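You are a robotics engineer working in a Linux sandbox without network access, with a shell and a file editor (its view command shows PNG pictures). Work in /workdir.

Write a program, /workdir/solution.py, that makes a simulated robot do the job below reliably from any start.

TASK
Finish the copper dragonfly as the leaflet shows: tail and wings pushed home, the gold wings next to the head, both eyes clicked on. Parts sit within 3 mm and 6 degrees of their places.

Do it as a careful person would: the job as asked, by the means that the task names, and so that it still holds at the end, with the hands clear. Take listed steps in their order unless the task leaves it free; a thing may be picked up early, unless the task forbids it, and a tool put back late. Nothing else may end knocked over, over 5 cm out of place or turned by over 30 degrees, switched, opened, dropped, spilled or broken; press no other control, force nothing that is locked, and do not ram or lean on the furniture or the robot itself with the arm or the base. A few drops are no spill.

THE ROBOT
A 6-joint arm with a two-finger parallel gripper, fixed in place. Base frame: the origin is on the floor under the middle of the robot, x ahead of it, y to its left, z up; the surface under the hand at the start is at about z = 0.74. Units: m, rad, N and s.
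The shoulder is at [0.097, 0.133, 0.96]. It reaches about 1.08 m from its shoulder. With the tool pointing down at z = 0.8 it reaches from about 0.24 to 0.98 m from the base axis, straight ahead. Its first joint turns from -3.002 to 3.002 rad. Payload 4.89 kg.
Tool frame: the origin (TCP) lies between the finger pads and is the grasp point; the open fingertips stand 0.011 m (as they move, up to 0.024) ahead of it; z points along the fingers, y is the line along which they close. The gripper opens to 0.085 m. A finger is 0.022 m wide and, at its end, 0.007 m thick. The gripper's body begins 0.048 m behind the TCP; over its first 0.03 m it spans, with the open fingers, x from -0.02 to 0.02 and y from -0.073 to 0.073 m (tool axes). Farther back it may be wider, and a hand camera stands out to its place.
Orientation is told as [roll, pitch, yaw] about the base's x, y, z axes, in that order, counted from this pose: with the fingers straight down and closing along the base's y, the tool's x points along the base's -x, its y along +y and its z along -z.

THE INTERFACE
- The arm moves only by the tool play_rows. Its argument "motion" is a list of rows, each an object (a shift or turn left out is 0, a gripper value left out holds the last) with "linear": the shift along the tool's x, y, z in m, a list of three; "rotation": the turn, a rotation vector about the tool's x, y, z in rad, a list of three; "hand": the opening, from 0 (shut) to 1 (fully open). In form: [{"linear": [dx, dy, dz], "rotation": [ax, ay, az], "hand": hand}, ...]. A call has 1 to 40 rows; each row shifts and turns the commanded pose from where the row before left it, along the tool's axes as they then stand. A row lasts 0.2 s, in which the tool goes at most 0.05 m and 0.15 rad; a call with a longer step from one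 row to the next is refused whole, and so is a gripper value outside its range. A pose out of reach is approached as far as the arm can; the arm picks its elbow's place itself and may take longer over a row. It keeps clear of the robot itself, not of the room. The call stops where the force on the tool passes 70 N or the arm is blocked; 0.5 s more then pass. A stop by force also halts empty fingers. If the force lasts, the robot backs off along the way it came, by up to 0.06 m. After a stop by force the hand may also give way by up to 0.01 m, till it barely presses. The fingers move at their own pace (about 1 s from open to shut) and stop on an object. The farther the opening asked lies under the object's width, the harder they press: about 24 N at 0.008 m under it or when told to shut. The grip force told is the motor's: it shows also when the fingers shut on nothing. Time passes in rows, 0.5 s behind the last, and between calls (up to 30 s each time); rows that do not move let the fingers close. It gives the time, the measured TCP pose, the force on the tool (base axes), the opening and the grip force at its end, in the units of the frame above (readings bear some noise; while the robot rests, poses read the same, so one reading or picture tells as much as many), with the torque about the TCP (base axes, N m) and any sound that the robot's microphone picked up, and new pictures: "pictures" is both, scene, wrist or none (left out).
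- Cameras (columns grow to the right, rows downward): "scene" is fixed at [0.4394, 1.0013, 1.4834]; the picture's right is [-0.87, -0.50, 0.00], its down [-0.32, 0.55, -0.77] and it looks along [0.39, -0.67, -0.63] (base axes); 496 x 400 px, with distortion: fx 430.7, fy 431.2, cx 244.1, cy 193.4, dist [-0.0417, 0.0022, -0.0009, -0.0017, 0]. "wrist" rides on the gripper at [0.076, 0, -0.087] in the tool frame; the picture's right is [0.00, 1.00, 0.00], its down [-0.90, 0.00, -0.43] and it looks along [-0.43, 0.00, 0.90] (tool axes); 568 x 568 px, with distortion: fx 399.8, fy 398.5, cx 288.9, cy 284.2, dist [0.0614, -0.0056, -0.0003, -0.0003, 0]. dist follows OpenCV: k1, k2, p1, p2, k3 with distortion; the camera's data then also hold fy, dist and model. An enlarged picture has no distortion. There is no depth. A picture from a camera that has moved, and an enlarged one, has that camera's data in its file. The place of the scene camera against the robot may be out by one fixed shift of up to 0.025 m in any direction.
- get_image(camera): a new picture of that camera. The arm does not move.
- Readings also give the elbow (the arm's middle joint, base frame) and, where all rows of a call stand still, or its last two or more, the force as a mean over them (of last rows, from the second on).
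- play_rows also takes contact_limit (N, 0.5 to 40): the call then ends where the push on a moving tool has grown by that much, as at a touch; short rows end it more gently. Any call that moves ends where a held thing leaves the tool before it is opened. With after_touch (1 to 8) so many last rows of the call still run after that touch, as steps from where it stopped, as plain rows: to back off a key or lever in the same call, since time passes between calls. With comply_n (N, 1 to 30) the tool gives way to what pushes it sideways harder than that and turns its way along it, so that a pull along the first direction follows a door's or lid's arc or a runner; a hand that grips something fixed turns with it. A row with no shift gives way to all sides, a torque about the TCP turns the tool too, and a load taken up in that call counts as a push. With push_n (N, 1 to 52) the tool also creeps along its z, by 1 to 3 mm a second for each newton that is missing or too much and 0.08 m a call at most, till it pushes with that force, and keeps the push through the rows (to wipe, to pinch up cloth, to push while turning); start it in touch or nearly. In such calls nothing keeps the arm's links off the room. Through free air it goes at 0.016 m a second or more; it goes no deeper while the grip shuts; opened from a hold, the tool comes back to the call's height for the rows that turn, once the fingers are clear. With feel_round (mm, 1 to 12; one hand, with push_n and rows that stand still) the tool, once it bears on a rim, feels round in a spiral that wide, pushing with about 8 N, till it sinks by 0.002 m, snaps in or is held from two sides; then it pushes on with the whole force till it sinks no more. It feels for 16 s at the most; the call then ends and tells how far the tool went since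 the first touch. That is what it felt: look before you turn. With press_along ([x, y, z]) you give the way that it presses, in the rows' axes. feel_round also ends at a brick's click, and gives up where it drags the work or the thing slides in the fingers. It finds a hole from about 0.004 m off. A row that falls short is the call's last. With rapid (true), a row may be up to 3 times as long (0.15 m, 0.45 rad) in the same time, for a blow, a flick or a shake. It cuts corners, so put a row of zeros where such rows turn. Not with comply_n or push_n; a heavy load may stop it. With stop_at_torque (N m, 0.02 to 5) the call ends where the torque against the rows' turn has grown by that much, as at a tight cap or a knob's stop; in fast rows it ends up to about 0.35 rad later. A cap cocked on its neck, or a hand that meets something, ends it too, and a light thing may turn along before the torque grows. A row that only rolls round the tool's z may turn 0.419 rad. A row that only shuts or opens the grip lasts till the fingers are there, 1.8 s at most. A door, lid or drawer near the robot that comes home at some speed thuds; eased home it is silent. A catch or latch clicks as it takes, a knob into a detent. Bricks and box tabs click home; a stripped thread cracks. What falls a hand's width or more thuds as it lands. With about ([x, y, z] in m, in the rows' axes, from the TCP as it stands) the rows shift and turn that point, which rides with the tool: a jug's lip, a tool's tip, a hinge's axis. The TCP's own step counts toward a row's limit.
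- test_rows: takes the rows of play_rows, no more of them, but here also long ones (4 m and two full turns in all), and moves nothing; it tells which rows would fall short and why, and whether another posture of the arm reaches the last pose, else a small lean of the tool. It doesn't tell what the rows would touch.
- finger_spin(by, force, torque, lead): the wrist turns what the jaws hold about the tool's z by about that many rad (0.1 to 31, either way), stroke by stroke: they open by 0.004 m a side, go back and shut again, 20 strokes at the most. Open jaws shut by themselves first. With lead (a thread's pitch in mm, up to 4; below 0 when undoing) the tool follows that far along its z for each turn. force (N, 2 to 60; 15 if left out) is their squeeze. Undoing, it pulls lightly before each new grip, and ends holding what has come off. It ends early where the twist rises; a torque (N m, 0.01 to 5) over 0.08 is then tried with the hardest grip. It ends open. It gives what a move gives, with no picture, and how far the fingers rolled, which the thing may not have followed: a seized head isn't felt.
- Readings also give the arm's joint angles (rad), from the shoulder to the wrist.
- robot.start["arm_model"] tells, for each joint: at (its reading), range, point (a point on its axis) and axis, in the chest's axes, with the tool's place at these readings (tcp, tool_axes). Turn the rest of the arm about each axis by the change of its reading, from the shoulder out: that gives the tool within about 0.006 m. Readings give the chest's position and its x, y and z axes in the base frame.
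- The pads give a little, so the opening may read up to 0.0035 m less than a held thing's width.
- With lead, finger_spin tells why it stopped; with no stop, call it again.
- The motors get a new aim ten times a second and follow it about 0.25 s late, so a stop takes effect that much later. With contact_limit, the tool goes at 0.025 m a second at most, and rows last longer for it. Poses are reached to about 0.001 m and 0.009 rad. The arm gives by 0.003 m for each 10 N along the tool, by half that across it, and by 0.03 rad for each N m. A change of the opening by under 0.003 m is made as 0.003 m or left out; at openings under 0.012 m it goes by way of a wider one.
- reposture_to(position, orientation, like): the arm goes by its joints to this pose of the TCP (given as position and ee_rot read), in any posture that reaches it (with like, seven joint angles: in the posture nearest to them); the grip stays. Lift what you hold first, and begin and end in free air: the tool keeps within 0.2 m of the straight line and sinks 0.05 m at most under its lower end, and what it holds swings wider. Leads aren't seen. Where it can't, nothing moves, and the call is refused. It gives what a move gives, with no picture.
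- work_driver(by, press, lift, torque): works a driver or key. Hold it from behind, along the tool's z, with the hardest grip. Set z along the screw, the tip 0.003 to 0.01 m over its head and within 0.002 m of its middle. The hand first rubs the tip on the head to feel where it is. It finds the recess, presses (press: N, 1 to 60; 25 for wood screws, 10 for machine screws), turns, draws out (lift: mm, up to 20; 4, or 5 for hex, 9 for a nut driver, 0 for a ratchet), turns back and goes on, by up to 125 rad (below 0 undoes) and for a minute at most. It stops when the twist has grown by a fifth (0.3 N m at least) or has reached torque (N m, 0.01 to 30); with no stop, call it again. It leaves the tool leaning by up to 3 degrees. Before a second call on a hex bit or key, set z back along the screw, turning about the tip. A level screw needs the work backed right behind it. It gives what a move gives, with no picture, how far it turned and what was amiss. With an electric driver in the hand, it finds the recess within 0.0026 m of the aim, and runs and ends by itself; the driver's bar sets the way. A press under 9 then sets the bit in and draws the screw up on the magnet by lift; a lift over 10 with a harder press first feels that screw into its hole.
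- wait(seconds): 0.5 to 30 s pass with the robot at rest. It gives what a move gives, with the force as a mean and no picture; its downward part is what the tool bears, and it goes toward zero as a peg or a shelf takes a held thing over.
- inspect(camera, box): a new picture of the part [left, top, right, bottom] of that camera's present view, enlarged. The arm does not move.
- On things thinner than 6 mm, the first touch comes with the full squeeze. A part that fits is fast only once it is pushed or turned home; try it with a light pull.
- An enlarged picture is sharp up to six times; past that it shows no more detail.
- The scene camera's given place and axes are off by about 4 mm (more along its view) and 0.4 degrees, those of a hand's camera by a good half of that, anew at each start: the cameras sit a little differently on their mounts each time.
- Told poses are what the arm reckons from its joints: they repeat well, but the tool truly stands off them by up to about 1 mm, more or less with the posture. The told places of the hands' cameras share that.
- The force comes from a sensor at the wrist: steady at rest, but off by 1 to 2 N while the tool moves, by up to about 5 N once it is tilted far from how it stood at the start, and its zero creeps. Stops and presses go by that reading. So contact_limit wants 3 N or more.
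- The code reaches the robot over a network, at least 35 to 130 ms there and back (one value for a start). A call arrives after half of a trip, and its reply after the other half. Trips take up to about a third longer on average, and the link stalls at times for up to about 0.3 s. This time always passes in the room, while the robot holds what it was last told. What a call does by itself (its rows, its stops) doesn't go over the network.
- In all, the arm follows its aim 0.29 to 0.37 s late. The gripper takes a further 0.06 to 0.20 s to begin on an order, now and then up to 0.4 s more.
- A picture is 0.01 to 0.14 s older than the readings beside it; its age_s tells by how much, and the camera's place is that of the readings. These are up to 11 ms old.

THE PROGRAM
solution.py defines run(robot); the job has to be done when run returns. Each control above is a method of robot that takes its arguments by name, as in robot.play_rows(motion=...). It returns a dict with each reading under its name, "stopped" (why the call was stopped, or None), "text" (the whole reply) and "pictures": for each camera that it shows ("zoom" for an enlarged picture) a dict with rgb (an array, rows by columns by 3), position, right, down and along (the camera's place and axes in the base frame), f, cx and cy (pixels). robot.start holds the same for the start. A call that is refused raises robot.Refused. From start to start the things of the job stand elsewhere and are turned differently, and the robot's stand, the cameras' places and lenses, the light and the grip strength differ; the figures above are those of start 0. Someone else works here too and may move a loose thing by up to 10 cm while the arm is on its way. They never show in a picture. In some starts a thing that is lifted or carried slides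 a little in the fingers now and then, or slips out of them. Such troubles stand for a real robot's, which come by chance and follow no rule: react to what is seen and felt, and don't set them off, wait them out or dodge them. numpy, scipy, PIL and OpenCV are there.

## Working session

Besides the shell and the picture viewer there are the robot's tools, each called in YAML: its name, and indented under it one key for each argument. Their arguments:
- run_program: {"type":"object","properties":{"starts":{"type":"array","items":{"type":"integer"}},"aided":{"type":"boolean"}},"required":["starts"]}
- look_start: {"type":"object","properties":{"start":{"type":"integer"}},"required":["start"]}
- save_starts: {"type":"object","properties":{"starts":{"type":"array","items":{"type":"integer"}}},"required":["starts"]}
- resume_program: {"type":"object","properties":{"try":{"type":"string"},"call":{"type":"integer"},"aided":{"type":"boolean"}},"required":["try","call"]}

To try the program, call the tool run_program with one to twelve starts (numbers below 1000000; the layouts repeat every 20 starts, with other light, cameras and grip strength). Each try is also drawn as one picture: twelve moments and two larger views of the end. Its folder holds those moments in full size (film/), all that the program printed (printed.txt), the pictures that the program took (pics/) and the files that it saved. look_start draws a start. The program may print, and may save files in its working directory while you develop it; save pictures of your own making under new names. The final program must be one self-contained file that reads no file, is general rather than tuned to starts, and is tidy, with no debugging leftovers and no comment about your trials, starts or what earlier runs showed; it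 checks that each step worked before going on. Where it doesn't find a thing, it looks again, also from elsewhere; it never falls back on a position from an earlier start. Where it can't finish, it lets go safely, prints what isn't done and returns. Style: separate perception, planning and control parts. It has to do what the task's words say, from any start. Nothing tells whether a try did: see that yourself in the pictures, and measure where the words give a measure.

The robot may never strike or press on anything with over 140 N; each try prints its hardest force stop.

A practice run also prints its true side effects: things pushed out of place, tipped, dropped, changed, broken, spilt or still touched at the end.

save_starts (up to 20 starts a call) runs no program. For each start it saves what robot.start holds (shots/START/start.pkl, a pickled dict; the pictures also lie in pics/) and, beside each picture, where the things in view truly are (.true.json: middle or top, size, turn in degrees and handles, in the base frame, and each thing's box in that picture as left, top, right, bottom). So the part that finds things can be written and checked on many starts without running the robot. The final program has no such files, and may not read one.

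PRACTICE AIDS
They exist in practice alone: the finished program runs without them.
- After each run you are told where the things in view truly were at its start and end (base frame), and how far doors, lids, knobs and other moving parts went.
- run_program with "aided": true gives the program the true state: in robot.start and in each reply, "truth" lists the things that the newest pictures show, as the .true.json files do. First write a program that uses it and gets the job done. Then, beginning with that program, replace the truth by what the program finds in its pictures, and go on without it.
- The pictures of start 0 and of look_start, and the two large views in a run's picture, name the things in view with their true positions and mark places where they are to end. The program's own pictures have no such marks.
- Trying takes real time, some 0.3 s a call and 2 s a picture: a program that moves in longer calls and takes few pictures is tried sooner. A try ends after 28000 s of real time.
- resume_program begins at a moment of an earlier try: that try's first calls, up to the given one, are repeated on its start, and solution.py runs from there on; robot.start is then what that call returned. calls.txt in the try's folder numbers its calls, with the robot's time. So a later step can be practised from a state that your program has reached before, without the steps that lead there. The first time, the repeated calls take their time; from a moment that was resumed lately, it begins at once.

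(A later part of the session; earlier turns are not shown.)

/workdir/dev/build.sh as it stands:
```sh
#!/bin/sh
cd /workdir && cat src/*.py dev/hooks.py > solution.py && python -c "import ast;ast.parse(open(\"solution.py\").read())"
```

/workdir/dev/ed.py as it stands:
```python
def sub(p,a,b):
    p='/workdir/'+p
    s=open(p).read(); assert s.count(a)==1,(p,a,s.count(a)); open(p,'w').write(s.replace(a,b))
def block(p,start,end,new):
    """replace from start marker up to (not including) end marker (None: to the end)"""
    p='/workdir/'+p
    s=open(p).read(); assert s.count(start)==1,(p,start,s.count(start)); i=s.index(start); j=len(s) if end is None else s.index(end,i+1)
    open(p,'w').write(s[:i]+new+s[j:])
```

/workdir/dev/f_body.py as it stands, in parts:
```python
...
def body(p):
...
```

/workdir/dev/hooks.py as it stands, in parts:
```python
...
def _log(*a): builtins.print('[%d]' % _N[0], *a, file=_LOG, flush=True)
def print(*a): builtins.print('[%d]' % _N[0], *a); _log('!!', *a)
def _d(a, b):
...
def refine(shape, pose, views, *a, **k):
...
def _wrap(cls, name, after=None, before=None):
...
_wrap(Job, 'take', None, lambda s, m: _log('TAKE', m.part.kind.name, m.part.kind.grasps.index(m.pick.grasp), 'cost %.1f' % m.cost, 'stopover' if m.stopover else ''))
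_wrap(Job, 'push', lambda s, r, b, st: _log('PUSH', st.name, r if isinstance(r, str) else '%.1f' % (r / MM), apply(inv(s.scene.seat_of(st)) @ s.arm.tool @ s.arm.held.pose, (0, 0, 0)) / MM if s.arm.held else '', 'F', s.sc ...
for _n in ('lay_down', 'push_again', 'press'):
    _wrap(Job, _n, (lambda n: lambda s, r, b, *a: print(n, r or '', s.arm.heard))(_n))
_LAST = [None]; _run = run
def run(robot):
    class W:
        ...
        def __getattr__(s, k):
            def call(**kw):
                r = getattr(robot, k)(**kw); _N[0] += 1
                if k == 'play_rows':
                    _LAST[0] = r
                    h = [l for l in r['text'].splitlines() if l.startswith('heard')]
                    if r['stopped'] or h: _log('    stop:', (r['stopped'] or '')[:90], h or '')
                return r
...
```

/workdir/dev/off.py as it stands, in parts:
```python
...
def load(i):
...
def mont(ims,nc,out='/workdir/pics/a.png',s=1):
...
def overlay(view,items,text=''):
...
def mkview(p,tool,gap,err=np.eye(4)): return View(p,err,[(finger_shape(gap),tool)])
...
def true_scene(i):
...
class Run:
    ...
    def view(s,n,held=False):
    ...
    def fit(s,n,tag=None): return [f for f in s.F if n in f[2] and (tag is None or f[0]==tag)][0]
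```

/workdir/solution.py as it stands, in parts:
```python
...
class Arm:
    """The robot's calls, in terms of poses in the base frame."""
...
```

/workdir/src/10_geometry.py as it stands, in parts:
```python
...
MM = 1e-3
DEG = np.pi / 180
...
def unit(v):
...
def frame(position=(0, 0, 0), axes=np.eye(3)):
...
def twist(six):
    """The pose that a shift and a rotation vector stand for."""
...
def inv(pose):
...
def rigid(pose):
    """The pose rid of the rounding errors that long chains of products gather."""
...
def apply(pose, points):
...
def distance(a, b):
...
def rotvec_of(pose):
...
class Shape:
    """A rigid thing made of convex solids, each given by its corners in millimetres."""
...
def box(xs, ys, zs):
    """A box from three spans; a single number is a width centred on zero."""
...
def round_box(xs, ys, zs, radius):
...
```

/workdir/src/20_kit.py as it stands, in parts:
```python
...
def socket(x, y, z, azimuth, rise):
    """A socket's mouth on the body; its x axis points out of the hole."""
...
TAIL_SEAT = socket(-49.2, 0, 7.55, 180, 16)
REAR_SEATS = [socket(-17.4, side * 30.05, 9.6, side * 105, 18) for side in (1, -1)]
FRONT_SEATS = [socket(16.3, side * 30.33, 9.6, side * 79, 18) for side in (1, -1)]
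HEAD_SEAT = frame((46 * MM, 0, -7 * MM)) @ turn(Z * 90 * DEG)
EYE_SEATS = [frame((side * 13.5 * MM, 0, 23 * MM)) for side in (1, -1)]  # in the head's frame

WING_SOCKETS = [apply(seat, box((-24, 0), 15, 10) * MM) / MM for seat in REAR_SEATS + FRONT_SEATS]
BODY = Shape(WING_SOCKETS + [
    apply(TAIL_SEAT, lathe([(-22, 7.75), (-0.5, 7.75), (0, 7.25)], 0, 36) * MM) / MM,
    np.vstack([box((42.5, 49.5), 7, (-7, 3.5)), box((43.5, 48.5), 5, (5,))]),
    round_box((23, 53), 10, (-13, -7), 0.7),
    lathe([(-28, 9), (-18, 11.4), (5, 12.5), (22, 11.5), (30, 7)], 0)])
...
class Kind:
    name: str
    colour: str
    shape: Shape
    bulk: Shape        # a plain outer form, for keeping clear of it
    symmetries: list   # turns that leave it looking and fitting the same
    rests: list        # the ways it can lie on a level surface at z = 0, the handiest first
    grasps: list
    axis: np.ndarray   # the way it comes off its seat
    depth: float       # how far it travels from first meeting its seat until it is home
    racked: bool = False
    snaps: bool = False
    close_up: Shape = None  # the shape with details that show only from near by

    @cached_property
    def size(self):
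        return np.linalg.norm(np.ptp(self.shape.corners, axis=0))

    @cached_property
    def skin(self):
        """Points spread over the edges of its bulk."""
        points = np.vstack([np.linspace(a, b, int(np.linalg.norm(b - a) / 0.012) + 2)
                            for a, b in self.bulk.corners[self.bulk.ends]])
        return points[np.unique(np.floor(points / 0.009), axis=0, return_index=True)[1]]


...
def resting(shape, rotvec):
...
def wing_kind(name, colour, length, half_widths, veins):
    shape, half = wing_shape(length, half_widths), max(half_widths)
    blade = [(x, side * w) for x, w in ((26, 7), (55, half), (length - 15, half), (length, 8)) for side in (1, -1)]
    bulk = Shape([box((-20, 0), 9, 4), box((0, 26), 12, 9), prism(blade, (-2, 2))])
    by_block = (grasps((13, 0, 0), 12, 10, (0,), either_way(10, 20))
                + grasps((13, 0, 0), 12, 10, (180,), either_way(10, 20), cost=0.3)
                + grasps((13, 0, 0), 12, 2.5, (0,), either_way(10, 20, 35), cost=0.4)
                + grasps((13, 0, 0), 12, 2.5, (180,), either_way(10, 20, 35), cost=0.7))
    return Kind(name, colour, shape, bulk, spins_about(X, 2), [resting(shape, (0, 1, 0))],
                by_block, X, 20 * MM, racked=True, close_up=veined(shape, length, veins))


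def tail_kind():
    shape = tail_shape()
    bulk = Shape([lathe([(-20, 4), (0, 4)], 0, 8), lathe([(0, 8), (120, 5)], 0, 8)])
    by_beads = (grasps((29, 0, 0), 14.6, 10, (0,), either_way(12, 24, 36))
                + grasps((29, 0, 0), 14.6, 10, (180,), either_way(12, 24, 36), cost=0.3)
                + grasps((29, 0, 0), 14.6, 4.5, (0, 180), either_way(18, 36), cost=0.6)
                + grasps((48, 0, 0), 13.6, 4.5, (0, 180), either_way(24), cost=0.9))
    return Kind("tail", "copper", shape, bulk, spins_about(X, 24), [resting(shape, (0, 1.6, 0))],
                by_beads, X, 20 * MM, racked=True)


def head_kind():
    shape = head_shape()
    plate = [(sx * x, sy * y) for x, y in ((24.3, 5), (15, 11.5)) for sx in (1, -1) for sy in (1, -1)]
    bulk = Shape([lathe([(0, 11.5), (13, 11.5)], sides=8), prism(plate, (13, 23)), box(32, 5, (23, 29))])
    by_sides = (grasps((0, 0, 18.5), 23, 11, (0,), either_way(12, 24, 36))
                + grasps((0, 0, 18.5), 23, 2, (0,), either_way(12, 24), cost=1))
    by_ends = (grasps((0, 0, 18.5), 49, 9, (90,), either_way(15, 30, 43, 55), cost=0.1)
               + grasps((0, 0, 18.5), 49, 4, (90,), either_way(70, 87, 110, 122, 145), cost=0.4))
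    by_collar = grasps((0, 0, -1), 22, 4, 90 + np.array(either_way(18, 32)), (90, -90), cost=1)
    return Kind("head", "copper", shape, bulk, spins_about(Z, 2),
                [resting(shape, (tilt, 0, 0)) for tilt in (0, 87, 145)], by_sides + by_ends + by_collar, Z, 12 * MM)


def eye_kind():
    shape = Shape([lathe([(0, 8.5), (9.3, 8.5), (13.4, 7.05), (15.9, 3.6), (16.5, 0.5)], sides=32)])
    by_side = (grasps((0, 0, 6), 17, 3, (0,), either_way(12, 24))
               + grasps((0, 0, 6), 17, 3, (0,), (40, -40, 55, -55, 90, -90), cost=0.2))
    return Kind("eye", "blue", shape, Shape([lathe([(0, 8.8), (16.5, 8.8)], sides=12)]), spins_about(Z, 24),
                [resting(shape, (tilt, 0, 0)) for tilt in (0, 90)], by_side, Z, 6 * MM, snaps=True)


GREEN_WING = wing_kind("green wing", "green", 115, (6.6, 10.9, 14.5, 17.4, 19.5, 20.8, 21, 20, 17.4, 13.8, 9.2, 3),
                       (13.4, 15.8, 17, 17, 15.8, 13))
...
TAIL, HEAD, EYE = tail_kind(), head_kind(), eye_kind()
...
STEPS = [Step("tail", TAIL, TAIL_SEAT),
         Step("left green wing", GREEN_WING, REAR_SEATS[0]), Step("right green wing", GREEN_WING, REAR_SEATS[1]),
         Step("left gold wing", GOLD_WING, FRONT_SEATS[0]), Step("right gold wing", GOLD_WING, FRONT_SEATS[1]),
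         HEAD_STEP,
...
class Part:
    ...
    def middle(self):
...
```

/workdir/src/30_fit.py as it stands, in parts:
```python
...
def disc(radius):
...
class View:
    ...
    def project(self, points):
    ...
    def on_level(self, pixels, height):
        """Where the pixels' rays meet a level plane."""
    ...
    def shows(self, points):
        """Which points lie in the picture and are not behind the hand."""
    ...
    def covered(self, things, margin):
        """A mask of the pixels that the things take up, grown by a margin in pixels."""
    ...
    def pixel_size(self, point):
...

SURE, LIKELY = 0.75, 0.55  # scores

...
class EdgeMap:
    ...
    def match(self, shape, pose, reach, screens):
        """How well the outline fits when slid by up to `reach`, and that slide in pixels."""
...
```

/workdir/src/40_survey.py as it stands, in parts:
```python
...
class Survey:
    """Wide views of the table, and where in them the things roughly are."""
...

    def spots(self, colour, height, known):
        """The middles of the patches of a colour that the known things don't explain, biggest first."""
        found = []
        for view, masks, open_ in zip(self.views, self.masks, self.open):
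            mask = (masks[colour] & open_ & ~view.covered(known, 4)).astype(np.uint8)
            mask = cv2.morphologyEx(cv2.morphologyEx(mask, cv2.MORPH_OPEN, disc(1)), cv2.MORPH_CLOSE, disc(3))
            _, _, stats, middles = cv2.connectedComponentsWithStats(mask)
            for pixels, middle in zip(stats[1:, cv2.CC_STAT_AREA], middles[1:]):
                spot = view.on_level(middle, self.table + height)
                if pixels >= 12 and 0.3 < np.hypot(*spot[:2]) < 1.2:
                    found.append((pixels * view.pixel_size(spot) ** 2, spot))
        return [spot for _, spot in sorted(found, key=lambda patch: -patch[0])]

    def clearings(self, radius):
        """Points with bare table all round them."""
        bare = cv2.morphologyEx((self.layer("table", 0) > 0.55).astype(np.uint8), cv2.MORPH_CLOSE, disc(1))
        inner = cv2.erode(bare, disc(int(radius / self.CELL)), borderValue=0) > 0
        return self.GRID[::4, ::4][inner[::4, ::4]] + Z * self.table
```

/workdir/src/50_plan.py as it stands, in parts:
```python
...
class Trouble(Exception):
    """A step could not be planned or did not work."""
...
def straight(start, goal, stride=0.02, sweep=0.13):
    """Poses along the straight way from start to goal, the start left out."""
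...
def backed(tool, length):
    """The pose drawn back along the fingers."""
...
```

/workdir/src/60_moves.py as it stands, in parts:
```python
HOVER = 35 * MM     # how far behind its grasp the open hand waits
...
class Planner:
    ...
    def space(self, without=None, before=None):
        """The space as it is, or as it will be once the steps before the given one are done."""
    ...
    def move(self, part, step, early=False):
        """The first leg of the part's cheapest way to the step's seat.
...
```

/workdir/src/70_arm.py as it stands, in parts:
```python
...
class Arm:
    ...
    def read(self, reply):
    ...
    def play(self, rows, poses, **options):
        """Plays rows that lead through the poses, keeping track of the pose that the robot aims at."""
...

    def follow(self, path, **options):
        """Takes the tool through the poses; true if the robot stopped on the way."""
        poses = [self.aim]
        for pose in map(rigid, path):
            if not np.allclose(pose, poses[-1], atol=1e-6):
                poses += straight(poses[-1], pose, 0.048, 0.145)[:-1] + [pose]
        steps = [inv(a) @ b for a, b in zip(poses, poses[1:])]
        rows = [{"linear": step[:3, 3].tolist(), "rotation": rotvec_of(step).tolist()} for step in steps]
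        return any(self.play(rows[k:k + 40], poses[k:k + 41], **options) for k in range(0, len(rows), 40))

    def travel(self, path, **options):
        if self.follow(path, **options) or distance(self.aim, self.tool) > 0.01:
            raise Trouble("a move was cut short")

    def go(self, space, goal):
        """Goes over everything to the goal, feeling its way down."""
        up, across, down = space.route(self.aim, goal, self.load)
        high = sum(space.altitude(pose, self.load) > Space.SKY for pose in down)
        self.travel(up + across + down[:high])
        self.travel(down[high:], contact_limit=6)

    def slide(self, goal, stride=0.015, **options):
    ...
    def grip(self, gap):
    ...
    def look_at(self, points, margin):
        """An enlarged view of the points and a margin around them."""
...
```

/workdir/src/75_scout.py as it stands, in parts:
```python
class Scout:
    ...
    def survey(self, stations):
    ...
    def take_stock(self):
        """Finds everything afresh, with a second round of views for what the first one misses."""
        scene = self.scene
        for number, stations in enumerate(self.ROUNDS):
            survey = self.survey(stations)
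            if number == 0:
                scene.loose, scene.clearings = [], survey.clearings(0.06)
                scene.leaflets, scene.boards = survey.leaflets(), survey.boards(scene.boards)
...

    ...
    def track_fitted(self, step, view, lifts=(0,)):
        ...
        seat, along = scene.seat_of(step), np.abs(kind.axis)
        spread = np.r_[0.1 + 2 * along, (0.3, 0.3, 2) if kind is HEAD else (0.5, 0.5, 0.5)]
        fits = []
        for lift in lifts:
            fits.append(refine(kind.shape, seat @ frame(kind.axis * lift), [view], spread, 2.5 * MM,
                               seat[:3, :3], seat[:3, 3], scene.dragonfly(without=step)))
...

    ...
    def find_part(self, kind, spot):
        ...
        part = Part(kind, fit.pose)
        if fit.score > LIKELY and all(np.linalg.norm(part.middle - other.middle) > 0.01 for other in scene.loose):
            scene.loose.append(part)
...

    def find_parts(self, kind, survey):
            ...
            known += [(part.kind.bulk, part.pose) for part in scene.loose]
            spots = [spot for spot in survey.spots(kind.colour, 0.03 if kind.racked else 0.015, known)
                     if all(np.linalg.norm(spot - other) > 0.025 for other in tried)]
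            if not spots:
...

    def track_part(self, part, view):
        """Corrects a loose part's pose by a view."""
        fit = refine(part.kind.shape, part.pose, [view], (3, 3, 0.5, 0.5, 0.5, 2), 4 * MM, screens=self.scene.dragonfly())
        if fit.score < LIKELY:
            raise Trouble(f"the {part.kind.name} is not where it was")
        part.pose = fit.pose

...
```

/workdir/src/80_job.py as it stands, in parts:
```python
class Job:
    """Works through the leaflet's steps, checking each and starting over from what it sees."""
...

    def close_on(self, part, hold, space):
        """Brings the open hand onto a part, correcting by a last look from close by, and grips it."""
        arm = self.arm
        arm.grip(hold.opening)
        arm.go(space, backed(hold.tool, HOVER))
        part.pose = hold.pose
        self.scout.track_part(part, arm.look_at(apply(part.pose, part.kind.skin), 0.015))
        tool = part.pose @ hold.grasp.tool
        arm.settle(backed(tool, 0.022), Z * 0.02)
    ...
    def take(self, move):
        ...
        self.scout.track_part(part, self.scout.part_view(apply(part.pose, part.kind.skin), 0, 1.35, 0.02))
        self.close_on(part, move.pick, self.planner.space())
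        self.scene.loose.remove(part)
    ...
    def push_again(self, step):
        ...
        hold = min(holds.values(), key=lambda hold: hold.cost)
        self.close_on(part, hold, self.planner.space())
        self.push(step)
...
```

View /workdir/pics/b.png

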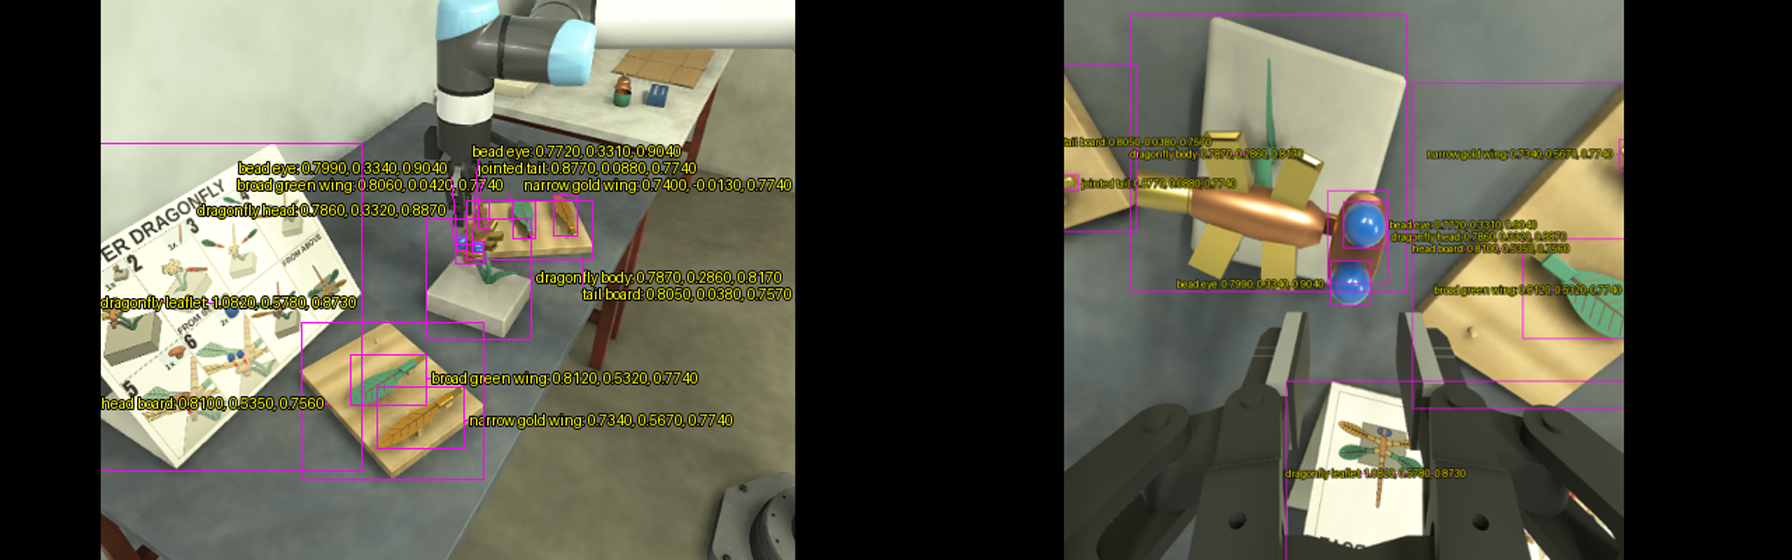

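```bash
cd /workdir && cat > dev/t9.py <<'EOF'
exec(open('/workdir/dev/off.py').read())
log=pickle.load(open('/workdir/runs/012_start0/data.pkl','rb'))
if isinstance(log,tuple): log=log[1]
ims=[]
for i,e in enumerate(log):
    if isinstance(e[0],str) and 'wing' in e[1]:
        _,name,B,seat,held,err=e
        v=mkview(*log[i+3],err)
        fb=refine(BODY,B,[v],(3,3,.3,.02,.02,2),4*MM); seat=fb.pose@inv(B)@seat
        f=refine(GREEN_WING.shape,seat,[v],(2,.1,.1,.5,.5,.5),3*MM,seat[:3,:3],seat[:3,3],[(BODY,fb.pose)])
        print(fb.score,f.score,(inv(seat)@f.pose)[:3,3]/MM); ims.append(v.rgb)
p=pickle.load(open('/workdir/runs/003_start0/leaf3.pkl','rb')); print(type(p),list(p)[:8])
def find(p):
    if isinstance(p,dict):
        if 'rgb' in p: return p['rgb']
        for q in p.values():
            r=find(q)
            if r is not None: return r
for n in range(4): ims.append(np.asarray(find(pickle.load(open(f'/workdir/runs/003_start0/leaf{n}.pkl','rb'))),np.uint8))
mont(ims,3)
EOF
python dev/t9.py; cat dev/dump.py
```

```text
0.9038461538461539 0.8728813559322034 [ 2.83 -0.15 -0.02]
0.935 0.7734375 [ 1.48  0.03 -0.  ]
<class 'dict'> ['rep', 'p', 'R']
import sys,glob,pickle,cv2,os
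for d in sys.argv[1:]:
    os.makedirs(d+'/v',exist_ok=True)
    for f in glob.glob(d+'/*.pkl'):
        r=pickle.load(open(f,'rb'))['rep']
        for p in r['pictures'].values(): cv2.imwrite(d+'/v/'+os.path.basename(f)[:-4]+'.png',p['rgb'][:,:,::-1])
```

```bash
cd /workdir && python -c "
import cv2; im=cv2.imread('pics/a.png'); cv2.imwrite('pics/a.png',cv2.resize(im,None,fx=.85,fy=.85,interpolation=cv2.INTER_AREA))"
```

```text
(no output)
```

View /workdir/pics/a.png

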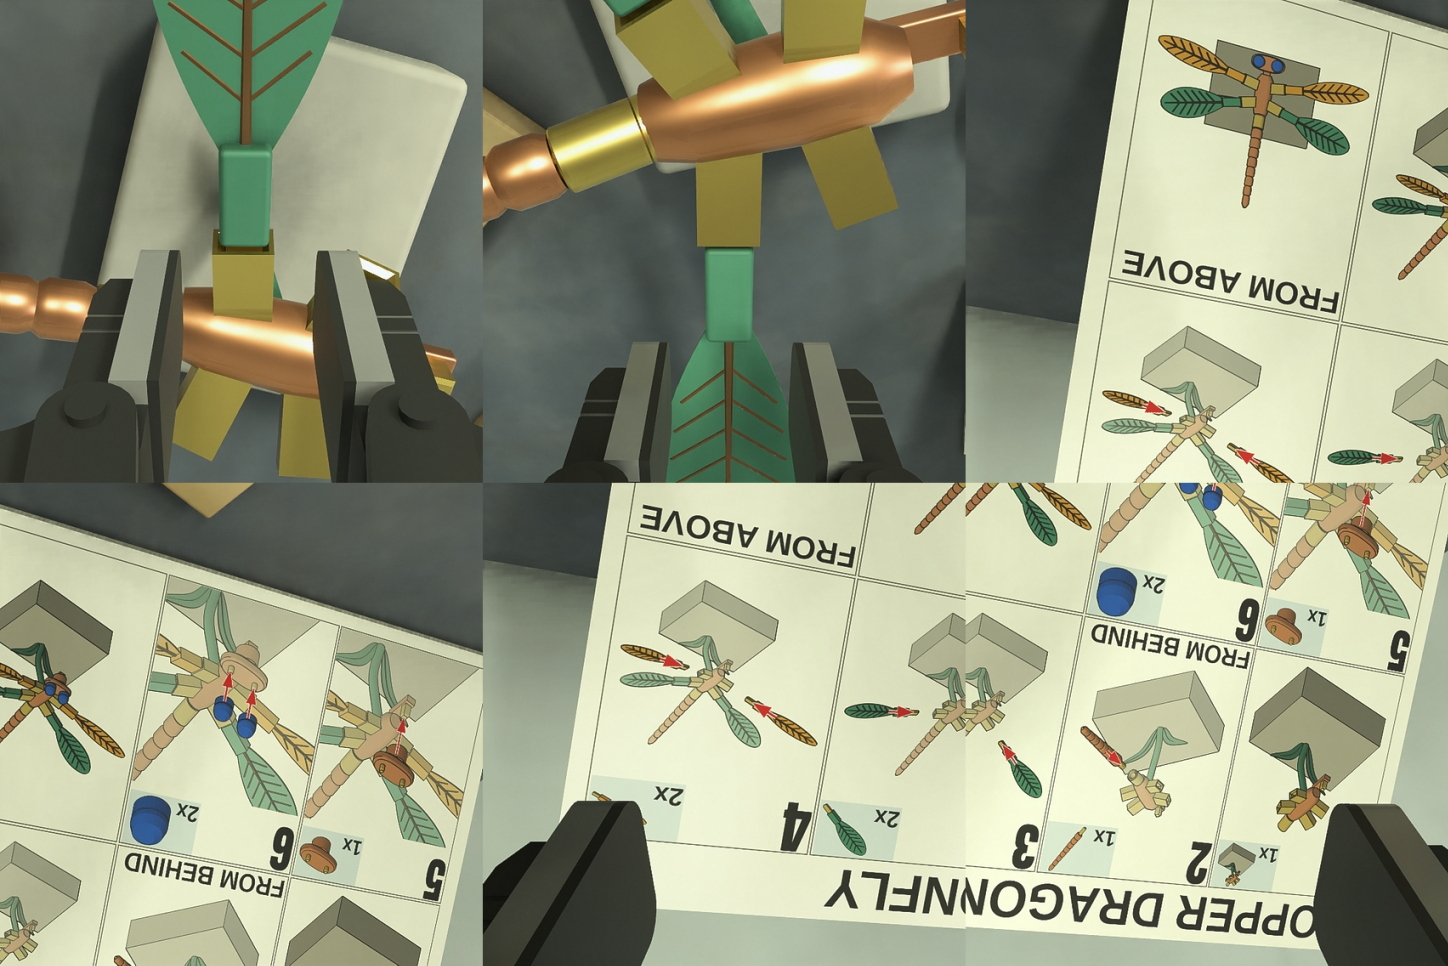

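```bash
cd /workdir && cat > dev/t9.py <<'EOF'
exec(open('/workdir/dev/off.py').read())
log=pickle.load(open('/workdir/runs/012_start0/data.pkl','rb'))
if isinstance(log,tuple): log=log[1]
VS=[]
def add(v,B,seat):
    fb=refine(BODY,B,[v],(3,3,.3,.02,.02,2),4*MM,screens=[(GREEN_WING.shape,B@seat),(TAIL.shape,B@TAIL_SEAT)]); T=inv(fb.pose@seat)
    v.camera=T@v.camera; v.hand=[(s,T@p) for s,p in v.hand]; VS.append(v); print(unit(v.camera[:3,3]))
for i,e in enumerate(log):
    if isinstance(e[0],str) and 'wing' in e[1]:
        _,name,B,seat,held,err=e
        add(mkview(*log[i+3],err),B,inv(B)@seat)
for r,n in (('015_start4',116),('015_start5',282),('015_start7',139),('015_start9',142)):
    R=Run(r); add(R.view(n),R.fit(n,'tb')[4],REAR_SEATS[0])
SOCK=Shape([box((-24,0),15,10)])
f=refine(GREEN_WING.close_up,frame(X*.002),VS,(2,2,2,1,1,1),3*MM,pivot=np.zeros(3),screens=[(SOCK,np.eye(4))])
print('wing',f.score,f.pose[:3,3]/MM,rotvec_of(f.pose)/DEG)
BL=Shape([round_box((0, 26), 12, 9, 1)])
f2=refine(BL,frame(X*.002),VS,(2,2,2,.1,.1,.1),2*MM,pivot=np.zeros(3),screens=[(SOCK,np.eye(4))])
print('block',f2.score,f2.pose[:3,3]/MM,rotvec_of(f2.pose)/DEG)
g=refine(SOCK,np.eye(4),VS,(2,2,2,1,1,1),2*MM,pivot=np.zeros(3),screens=[(GREEN_WING.shape,f.pose),(Shape([box((-40,-14),30,30)]),np.eye(4))])
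print('socket',g.score,g.pose[:3,3]/MM,rotvec_of(g.pose)/DEG)
ims=[]
for v in VS:
    im=overlay(v,[(GREEN_WING.close_up,f.pose),(SOCK,g.pose)]); c=v.project(X*.008); h=.028/v.pixel_size(np.zeros(3))
    ims.append(cv2.resize(cv2.getRectSubPix(im,(int(2*h),int(2*h)),tuple(c)),(450,450),interpolation=cv2.INTER_CUBIC))
mont(ims,3)
EOF
python dev/t9.py
```

```text
[0.63 0.   0.78]
[-0.36 -0.    0.93]
[ 0.13 -0.29  0.95]
[-0.09 -0.09  0.99]
[ 0.48 -0.27  0.83]
[ 0.32 -0.18  0.93]
wing 0.8411214953271028 [ 1.64 -0.2   0.36] [0.15 2.12 0.36]
block 0.7088607594936709 [ 1.46 -0.12 -0.27] [ 0.01  0.   -0.01]
socket 0.9605263157894737 [ 0.02 -0.    0.04] [-0.12  0.13  0.05]
```

View /workdir/pics/a.png

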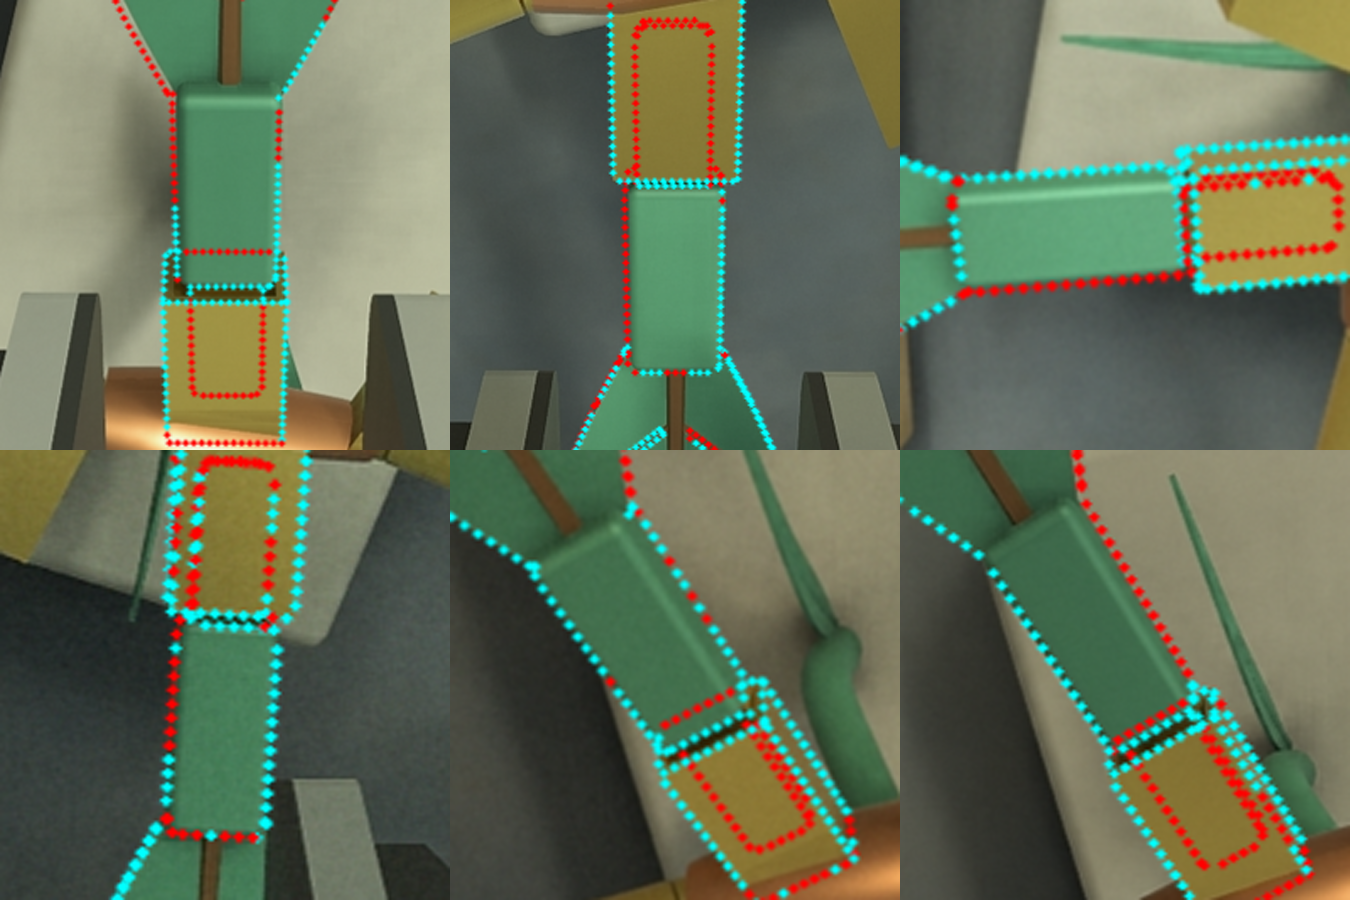

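```bash
cd /workdir && cat > dev/t9.py <<'EOF'
exec(open('/workdir/dev/off.py').read())
import re
for r in ('015_start9','015_start5','015_start4'):
    R=Run(r); ns=[int(re.match(r'\[(\d+)',l)[1]) for l in open(f'runs/{r}/log.txt') if 'survey' in l]
    T0=R.V[ns[0]][1]
    for n in ns: print(r,n,(R.V[n][1][:3,3]-T0[:3,3])/MM,rotvec_of(inv(T0)@R.V[n][1])/DEG)
EOF
python dev/t9.py
```

```text
015_start9 13 [0. 0. 0.] [0. 0. 0.]
015_start9 160 [2.1 2.4 2.1] [0.02 0.11 0.11]
015_start9 223 [1.6 2.4 1. ] [ 0.11  0.11 -0.28]
015_start9 286 [ 2.4  3.2 -0.3] [ 0.34  0.23 -0.28]
015_start9 349 [ 2.8  4.  -1.1] [ 0.08  0.52 -0.73]
015_start5 13 [0. 0. 0.] [0. 0. 0.]
015_start5 100 [-254.6  246.8  -52.3] [ -7.04 -12.36 -21.77]
015_start5 157 [ 2.6 -0.5 -4.4] [-0.35  0.23 -0.28]
015_start5 300 [ 1.3 -1.6 -2.8] [-0.57  0.   -0.28]
015_start5 364 [ 1.4 -2.1 -3.5] [-0.79  0.12 -0.5 ]
015_start5 428 [ 2.6 -1.4 -3.6] [-0.94  0.01 -0.39]
015_start5 492 [ 3.4 -0.9 -5. ] [-0.63 -0.05 -0.28]
015_start4 13 [0. 0. 0.] [0. 0. 0.]
015_start4 134 [-4.   0.2  6. ] [ 0.25 -0.    0.11]
015_start4 189 [-4.4 -0.7  4.9] [-0.09  0.17 -0.17]
015_start4 239 [-4.9 -2.3  4.7] [-0.18 -0.11 -0.06]
015_start4 289 [-4.5 -1.8  4.5] [-0.17 -0.17 -0.  ]
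015_start4 339 [-5.1 -2.1  6.4] [-0.02  0.11  0.17]
```

```bash
cd /workdir && cat > dev/e8.py <<'EOF'

def run(robot):
    np.set_printoptions(precision=2,suppress=True)
    a=Arm(robot)
    def go(rows,**k):
        t=a.tool; r=a.read(robot.play_rows(motion=rows,**k)); d=inv(t)@a.tool
        print(d[:3,3]/MM,rotvec_of(d)*1000,r['stopped'])
    go([{'linear':[0.00104,0.00004,0.00034]}]*40)
    go([{'linear':[-0.00104,-0.00004,-0.00034]}]*40,contact_limit=7)
    go([{'linear':[0.0013,0.0002,-0.0004]}]*40,contact_limit=7)
    go([{'rotation':[0.0004,0.0104,0.00004]}]*40)
    go([{'rotation':[-0.0004,-0.0104,-0.00004]}]*40)
    for h in (0,1,0.3,1): go([{'hand':h}])
    for k in range(8): go([{'linear':[0.0004,0,0]}])
    for k in range(8): go([{'linear':[0,0,0.0004]}])
EOF
cat src/*.py dev/e8.py > solution.py
```

```text
(no output)
```

resume_program:
  try: "015_start4"
  call: 1

```text
start 4: the program crashed; ended at 1 s after 0 calls; force stops 0; side effects: none; picture: runs/017_start4/film.png
truly, at the start (base frame, m): dragonfly body middle [0.756, -0.017, 0.817], turned -107.0 degrees; narrow gold wing middle [0.522, 0.256, 0.774], turned 93.0 degrees; narrow gold wing middle [0.651, -0.217, 0.774], turned -96.0 degrees; broad green wing middle [0.607, 0.252, 0.774], turned 93.0 degrees; broad green wing middle [0.736, -0.219, 0.774], turned -96.0 degrees; jointed tail middle [0.821, -0.23, 0.774], turned -96.0 degrees; dragonfly head middle [0.701, 0.235, 0.772], turned -78.0 degrees; bead eye middle [0.624, -0.066, 0.748], turned 16.0 degrees; bead eye middle [0.569, -0.068, 0.748], turned 30.0 degrees; tail board middle [0.734, -0.221, 0.757], turned -96.0 degrees
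truly, at the end (base frame, m): dragonfly body middle [0.756, -0.017, 0.817], turned -107.0 degrees; narrow gold wing middle [0.522, 0.256, 0.774], turned 93.0 degrees; narrow gold wing middle [0.651, -0.217, 0.774], turned -96.0 degrees; broad green wing middle [0.607, 0.252, 0.774], turned 93.0 degrees; broad green wing middle [0.736, -0.219, 0.774], turned -96.0 degrees; jointed tail middle [0.821, -0.23, 0.774], turned -96.0 degrees; dragonfly head middle [0.701, 0.235, 0.772], turned -78.0 degrees; bead eye middle [0.624, -0.066, 0.748], turned 16.0 degrees; bead eye middle [0.569, -0.068, 0.748], turned 30.0 degrees; tail board middle [0.734, -0.221, 0.757], turned -96.0 degrees
Traceback (most recent call last):
  File "solution.py", line 1760, in run
    a=Arm(robot)
  File "solution.py", line 1236, in __init__
    self.lens = robot.start["pictures"]["wrist"]
                ~~~~~~~~~~~~~~~~~~~~~~~^^^^^^^^^
KeyError: 'wrist'
```

```bash
cd /workdir && sed -i "s/^    a=Arm(robot)/    robot.start['pictures']=robot.get_image(camera='wrist')['pictures']; a=Arm(robot)/" dev/e8.py && cat src/*.py dev/e8.py > solution.py
```

```text
(no output)
```

resume_program:
  try: "015_start4"
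  call: 1

```text
start 4: the program ran to its end; ended at 69 s after 26 calls; force stops 0; side effects: none; picture: runs/018_start4/film.png
truly, at the start (base frame, m): dragonfly body middle [0.756, -0.017, 0.817], turned -107.0 degrees; narrow gold wing middle [0.522, 0.256, 0.774], turned 93.0 degrees; narrow gold wing middle [0.651, -0.217, 0.774], turned -96.0 degrees; broad green wing middle [0.607, 0.252, 0.774], turned 93.0 degrees; broad green wing middle [0.736, -0.219, 0.774], turned -96.0 degrees; jointed tail middle [0.821, -0.23, 0.774], turned -96.0 degrees; dragonfly head middle [0.701, 0.235, 0.772], turned -78.0 degrees; bead eye middle [0.624, -0.066, 0.748], turned 16.0 degrees; bead eye middle [0.569, -0.068, 0.748], turned 30.0 degrees; tail board middle [0.734, -0.221, 0.757], turned -96.0 degrees
truly, at the end (base frame, m): dragonfly body middle [0.756, -0.017, 0.817], turned -107.0 degrees; narrow gold wing middle [0.522, 0.256, 0.774], turned 93.0 degrees; narrow gold wing middle [0.651, -0.217, 0.774], turned -96.0 degrees; broad green wing middle [0.607, 0.252, 0.774], turned 93.0 degrees; broad green wing middle [0.736, -0.219, 0.774], turned -96.0 degrees; jointed tail middle [0.821, -0.23, 0.774], turned -96.0 degrees; dragonfly head middle [0.701, 0.235, 0.772], turned -78.0 degrees; bead eye middle [0.624, -0.066, 0.748], turned 16.0 degrees; bead eye middle [0.569, -0.068, 0.748], turned 30.0 degrees; tail board middle [0.734, -0.221, 0.757], turned -96.0 degrees
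[40.1  0.  11.3] [0. 0. 0.] None
[-39.5  -0.3 -11.6] [0. 0. 0.] None
[ 51.5   7.8 -15.3] [0. 0. 0.] None
[-0.3  0.5 -0.5] [ 15.92 417.02   0.4 ] None
[1.26 0.2  0.12] [ -12.55 -419.04   -1.72] None
[-0.6 -0.1  0.2] [0. 0. 0.] None
[0. 0. 0.] [0. 0. 0.] None
[-0.  -0.  -0.1] [0. 0. 0.] None
[0.  0.  0.1] [0. 0. 0.] None
[0. 0. 0.] [0. 0. 0.] None
[0. 0. 0.] [0. 0. 0.] None
[ 0.8 -0.6 -0.3] [0. 0. 0.] None
[0.6 1.  0.2] [0. 0. 0.] None
[-0.1 -0.1  0. ] [0. 0. 0.] None
[ 0.8 -0.9  0.1] [0. 0. 0.] None
[-0.   0.1 -0. ] [0. 0. 0.] None
[ 1.2  0.6 -0.3] [0. 0. 0.] None
[ 0.1 -0.2  1.2] [0. 0. 0.] None
[0. 0. 0.] [0. 0. 0.] None
[0. 0. 0.] [0. 0. 0.] None
[-0.3  0.   1. ] [0. 0. 0.] None
[0. 0. 0.] [0. 0. 0.] None
[0.1 0.  0.6] [0. 0. 0.] None
[0. 0. 0.] [0. 0. 0.] None
[0. 0. 0.] [0. 0. 0.] None
```

```bash
cd /workdir; cat > dev/t9.py <<'EOF'
exec(open('/workdir/dev/off.py').read())
good={};bad={}
def scan(vs,T):
    S=Survey(vs,.74)
    for col,names in (('copper',('tail','head','body')),('gold',('gold',)),('green',('green','body')),('blue',('eye',))):
      for v,m,o in zip(S.views,S.masks,S.open):
        mask=(m[col]&o&~v.covered(sc.leaflets+[(BODY,sc.body)],8)).astype(np.uint8)
        mask=cv2.morphologyEx(cv2.morphologyEx(mask,cv2.MORPH_OPEN,disc(1)),cv2.MORPH_CLOSE,disc(3))
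        n,lab,st,mid=cv2.connectedComponentsWithStats(mask)
        tone=np.log((v.smooth+8)/(S.table_colour+8)).mean(2)
        for k in range(1,n):
            if st[k,4]<12: continue
            p=v.on_level(mid[k],.765)
            if not .3<np.hypot(*p[:2])<1.2: continue
            d,nm=min((np.linalg.norm(p[:2]-t['centre'][:2]),t['name']) for t in T if any(x in t['name'] for x in names) and 'board' not in t['name'])
            (good.setdefault(nm,[]) if d<.05 else bad.setdefault(col,[])).append((np.median(tone[lab==k]),st[k,4]*v.pixel_size(p)**2/MM**2,np.linalg.norm(p[:2]-sc.body[:2,3])))
for i in range(20):
    T,log=load(i); sc=true_scene(i)
    if i in (8,11): continue
    if i in (4,5,7,9):
        R=Run(f'015_start{i}'); scan([R.view(n) for n in sorted(R.V)[:6]],T)
    else: scan([mkview(p,t,g) for tag,p,t,g in log[:3]],T)
for D in (good,bad):
    for k,a in D.items(): print(k,len(a),*np.percentile(a,[0,10,50,90,100],axis=0).T)
    print()
EOF
python dev/t9.py
```

```text
jointed tail 40 [-0.19 -0.15 -0.01  0.07  0.16] [ 677.68 1396.18 1559.69 1674.4  1806.55] [0.2  0.22 0.25 0.31 0.4 ]
dragonfly head 45 [-0.47 -0.14 -0.05  0.02  0.07] [  47.94  649.12  908.06 1078.96 1197.66] [0.12 0.14 0.2  0.28 0.29]
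narrow gold wing 78 [-0.21 -0.13 -0.01  0.19  0.36] [ 118.79 1207.54 3059.55 3434.88 4035.47] [0.19 0.24 0.3  0.39 0.44]
broad green wing 81 [-0.15 -0.04  0.05  0.19  0.31] [ 359.5  2673.42 3156.82 3515.53 3848.75] [0.2  0.24 0.28 0.37 0.4 ]
dragonfly body 31 [-0.87 -0.6  -0.21 -0.1   0.08] [ 34.34 125.71 312.57 539.43 617.07] [0.01 0.01 0.02 0.04 0.05]
bead eye 72 [-0.83 -0.19 -0.04  0.07  0.14] [ 87.9  223.71 259.05 329.59 542.96] [0.11 0.14 0.2  0.27 0.35]

copper 63 [-1.23 -1.11 -0.87 -0.62 -0.35] [  86.58  174.55 1532.22 2357.7  3959.62] [0.38 0.47 0.65 0.76 0.9 ]
green 2 [-0.46 -0.44 -0.33 -0.23 -0.2 ] [ 414.64  500.34  843.18 1186.01 1271.72] [0.88 0.88 0.91 0.93 0.94]
gold 3 [-0.22 -0.17  0.02  0.03  0.03] [36.35 37.72 43.2  43.86 44.02] [0.2  0.2  0.2  0.22 0.22]
```

```bash
cd /workdir && python - <<'EOF'
exec(open('dev/ed.py').read())
# seats
block('src/20_kit.py','REAR_SEATS = [','HEAD_SEAT =','''WING_MOUTHS = ([socket(-17.4, side * 30.05, 9.6, side * 105, 18) for side in (1, -1)]
               + [socket(16.3, side * 30.33, 9.6, side * 79, 18) for side in (1, -1)])
WING_SEATS = [mouth @ frame(X * 1.7 * MM) for mouth in WING_MOUTHS]  # a tab is longer than its hole
''')
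sub('src/20_kit.py','WING_SOCKETS = [apply(seat, box((-24, 0), 15, 10) * MM) / MM for seat in REAR_SEATS + FRONT_SEATS]','WING_SOCKETS = [apply(mouth, box((-24, 0), 15, 10) * MM) / MM for mouth in WING_MOUTHS]')
for a,b in (('REAR_SEATS[0]','WING_SEATS[0]'),('REAR_SEATS[1]','WING_SEATS[1]'),('FRONT_SEATS[0]','WING_SEATS[2]'),('FRONT_SEATS[1]','WING_SEATS[3]')): sub('src/20_kit.py',a,b)
sub('src/20_kit.py','''    depth: float       # how far it travels from first meeting its seat until it is home
''','''    depth: float       # how far it travels from first meeting its seat until it is home
    play: tuple        # by how many degrees it can rock on its seat, about each axis
''')
sub('src/20_kit.py','by_block, X, 20 * MM, racked','by_block, X, 20 * MM, (0.5, 2, 0.7), racked')
sub('src/20_kit.py','by_beads, X, 20 * MM, racked','by_beads, X, 20 * MM, (0.1, 1.5, 0.7), racked')
sub('src/20_kit.py','''                [resting(shape, (tilt, 0, 0)) for tilt in (0, 87, 145)], by_sides + by_ends + by_collar, Z, 12 * MM)''','''                [resting(shape, (tilt, 0, 0)) for tilt in (0, 87, 145)], by_sides + by_ends + by_collar,
                Z, 12 * MM, (0.5, 0.5, 2))''')
sub('src/20_kit.py','by_side, Z, 6 * MM, snaps=True','by_side, Z, 6 * MM, (0.5, 0.5, 0.1), snaps=True')
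# survey
block('src/40_survey.py','    def spots(','    def clearings','''    def spots(self, colour, height, known, hub):
        """The patches of a colour that the known things don't explain: big, bright and near the hub first."""
        found = []
        for view, masks, open_ in zip(self.views, self.masks, self.open):
            mask = (masks[colour] & open_ & ~view.covered(known, 4)).astype(np.uint8)
            mask = cv2.morphologyEx(cv2.morphologyEx(mask, cv2.MORPH_OPEN, disc(1)), cv2.MORPH_CLOSE, disc(3))
            count, labels, stats, middles = cv2.connectedComponentsWithStats(mask)
            for label in range(1, count):
                spot, pixels = view.on_level(middles[label], self.table + height), stats[label, cv2.CC_STAT_AREA]
                if pixels >= 12 and 0.3 < np.hypot(*spot[:2]) < 1.2:
                    light = np.log((view.smooth[labels == label] + 8) / (self.table_colour + 8)).mean()
                    width = np.sqrt(pixels) * view.pixel_size(spot)
                    found.append((np.linalg.norm(spot - hub) / 0.4 - 4 * min(light + 0.2, 0) - np.log(width), spot))
        return [spot for _, spot in sorted(found, key=lambda patch: patch[0])]

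    def confirms(self, part):
        """Whether some view shows the part's colour all over the place where it is thought to be."""
        for view, masks, open_ in zip(self.views, self.masks, self.open):
            place = view.covered([(part.kind.shape, part.pose)], 0)
            if view.shows(part.middle[None])[0] and (masks[part.kind.colour] & open_)[place].mean() > 0.55:
                return True
        return False

''')
sub('src/30_fit.py','SURE, LIKELY = 0.75, 0.55  # scores','SURE, FOUND, LIKELY = 0.75, 0.66, 0.55  # scores; a thing is found anew at a higher one than it is tracked')
sub('src/75_scout.py','''scene.loose, scene.clearings = [], survey.clearings(0.06)''','''scene.loose, scene.clearings = list(filter(survey.confirms, scene.loose)), survey.clearings(0.06)''')
sub('src/75_scout.py','''            spots = [spot for spot in survey.spots(kind.colour, 0.03 if kind.racked else 0.015, known)
''','''            spots = [spot for spot in survey.spots(kind.colour, 0.03 if kind.racked else 0.015, known, scene.body[:3, 3])
''')
sub('src/75_scout.py','if fit.score > LIKELY and all(np.linalg.norm(part.middle','if fit.score > FOUND and all(np.linalg.norm(part.middle')
sub('src/75_scout.py','''        spread = np.r_[0.1 + 2 * along, (0.3, 0.3, 2) if kind is HEAD else (0.5, 0.5, 0.5)]
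        fits = []
        for lift in lifts:
            fits.append(refine(kind.shape, seat''','''        spread, fits = np.r_[0.1 + 2 * along, kind.play], []
        for lift in lifts:
            fits.append(refine(kind.shape, seat''')
sub('src/75_scout.py','''        if fit.score < LIKELY:
            raise Trouble(f"the {part.kind.name} is not where it was")''','''        if fit.score < LIKELY:
            self.scene.loose.remove(part)
            raise Trouble(f"the {part.kind.name} is not where it was")''')
# arm
block('src/70_arm.py','    def follow(','    def go(','''    def follow(self, path, **options):
        """Takes the tool through the poses; true if the robot stopped on the way."""
        poses, rows = [self.aim], []
        for goal in path:
            for pose in straight(poses[-1], goal, 0.048, 0.145):
                step = inv(poses[-1]) @ pose
                row = np.r_[step[:3, 3], rotvec_of(step)].round(4)  # the robot takes no finer rows
                if np.abs(row).max() > 1.5e-4:
                    rows.append({"linear": row[:3].tolist(), "rotation": row[3:].tolist()})
                    poses.append(rigid(poses[-1] @ twist(row)))
        return any(self.play(rows[k:k + 40], poses[k:k + 41], **options) for k in range(0, len(rows), 40))

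    def travel(self, path, **options):
        """Follows a path through free air."""
        stopped, miss = self.follow(path, **options), distance(self.aim, self.tool)
        if not stopped and (miss > 2 * MM or np.linalg.norm(rotvec_of(inv(self.aim) @ self.tool)) > 0.015):
            self.aim = self.tool
        if stopped or miss > 0.01:
            raise Trouble("a move was cut short")

''')
# job
sub('src/80_job.py','''    def close_on(self, part, hold, space):
        """Brings the open hand onto a part, correcting by a last look from close by, and grips it."""
        arm = self.arm
        arm.grip(hold.opening)
        arm.go(space, backed(hold.tool, HOVER))
        part.pose = hold.pose
        self.scout.track_part(part, arm.look_at(apply(part.pose, part.kind.skin), 0.015))
''','''    def close_on(self, part, hold):
        """Brings the open hand onto a part, correcting by a last look from close by, and grips it."""
        arm = self.arm
        arm.grip(hold.opening)
        arm.go(self.planner.space(), backed(hold.tool, HOVER))
        part.pose = hold.pose
        if part in self.scene.loose:
            self.scout.track_part(part, arm.look_at(apply(part.pose, part.kind.skin), 0.015))
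''')
sub('src/80_job.py','self.close_on(part, move.pick, self.planner.space())','self.close_on(part, move.pick)')
sub('src/80_job.py','self.close_on(part, hold, self.planner.space())','self.close_on(part, hold)')
s=open('dev/hooks.py').read()
s=s.replace("_LAST = [None];","""def _fol(s, r, b, *a, **k):
    if not r and (distance(s.aim, s.tool) > 1.6 * MM or np.linalg.norm(rotvec_of(inv(s.aim) @ s.tool)) > 0.01): _log('    miss', _d(s.aim, s.tool))
_wrap(Arm, 'follow', _fol)
Job.SETBACKS = 4
_LAST = [None];""").replace("if r['stopped'] or h: _log(","if (r['stopped'] and k == 'play_rows' and kw.get('contact_limit') not in (7, 17)) or h: _log(").replace("(r['stopped'] or '')[:90]","(r['stopped'] or '')[:50]").replace("(_LAST[0]['stopped'] or '')[:70]","(_LAST[0]['stopped'] or 'NOSTOP')[:17]")
open('dev/hooks.py','w').write(s)
EOF
dev/build.sh
```

```text
(no output)
```

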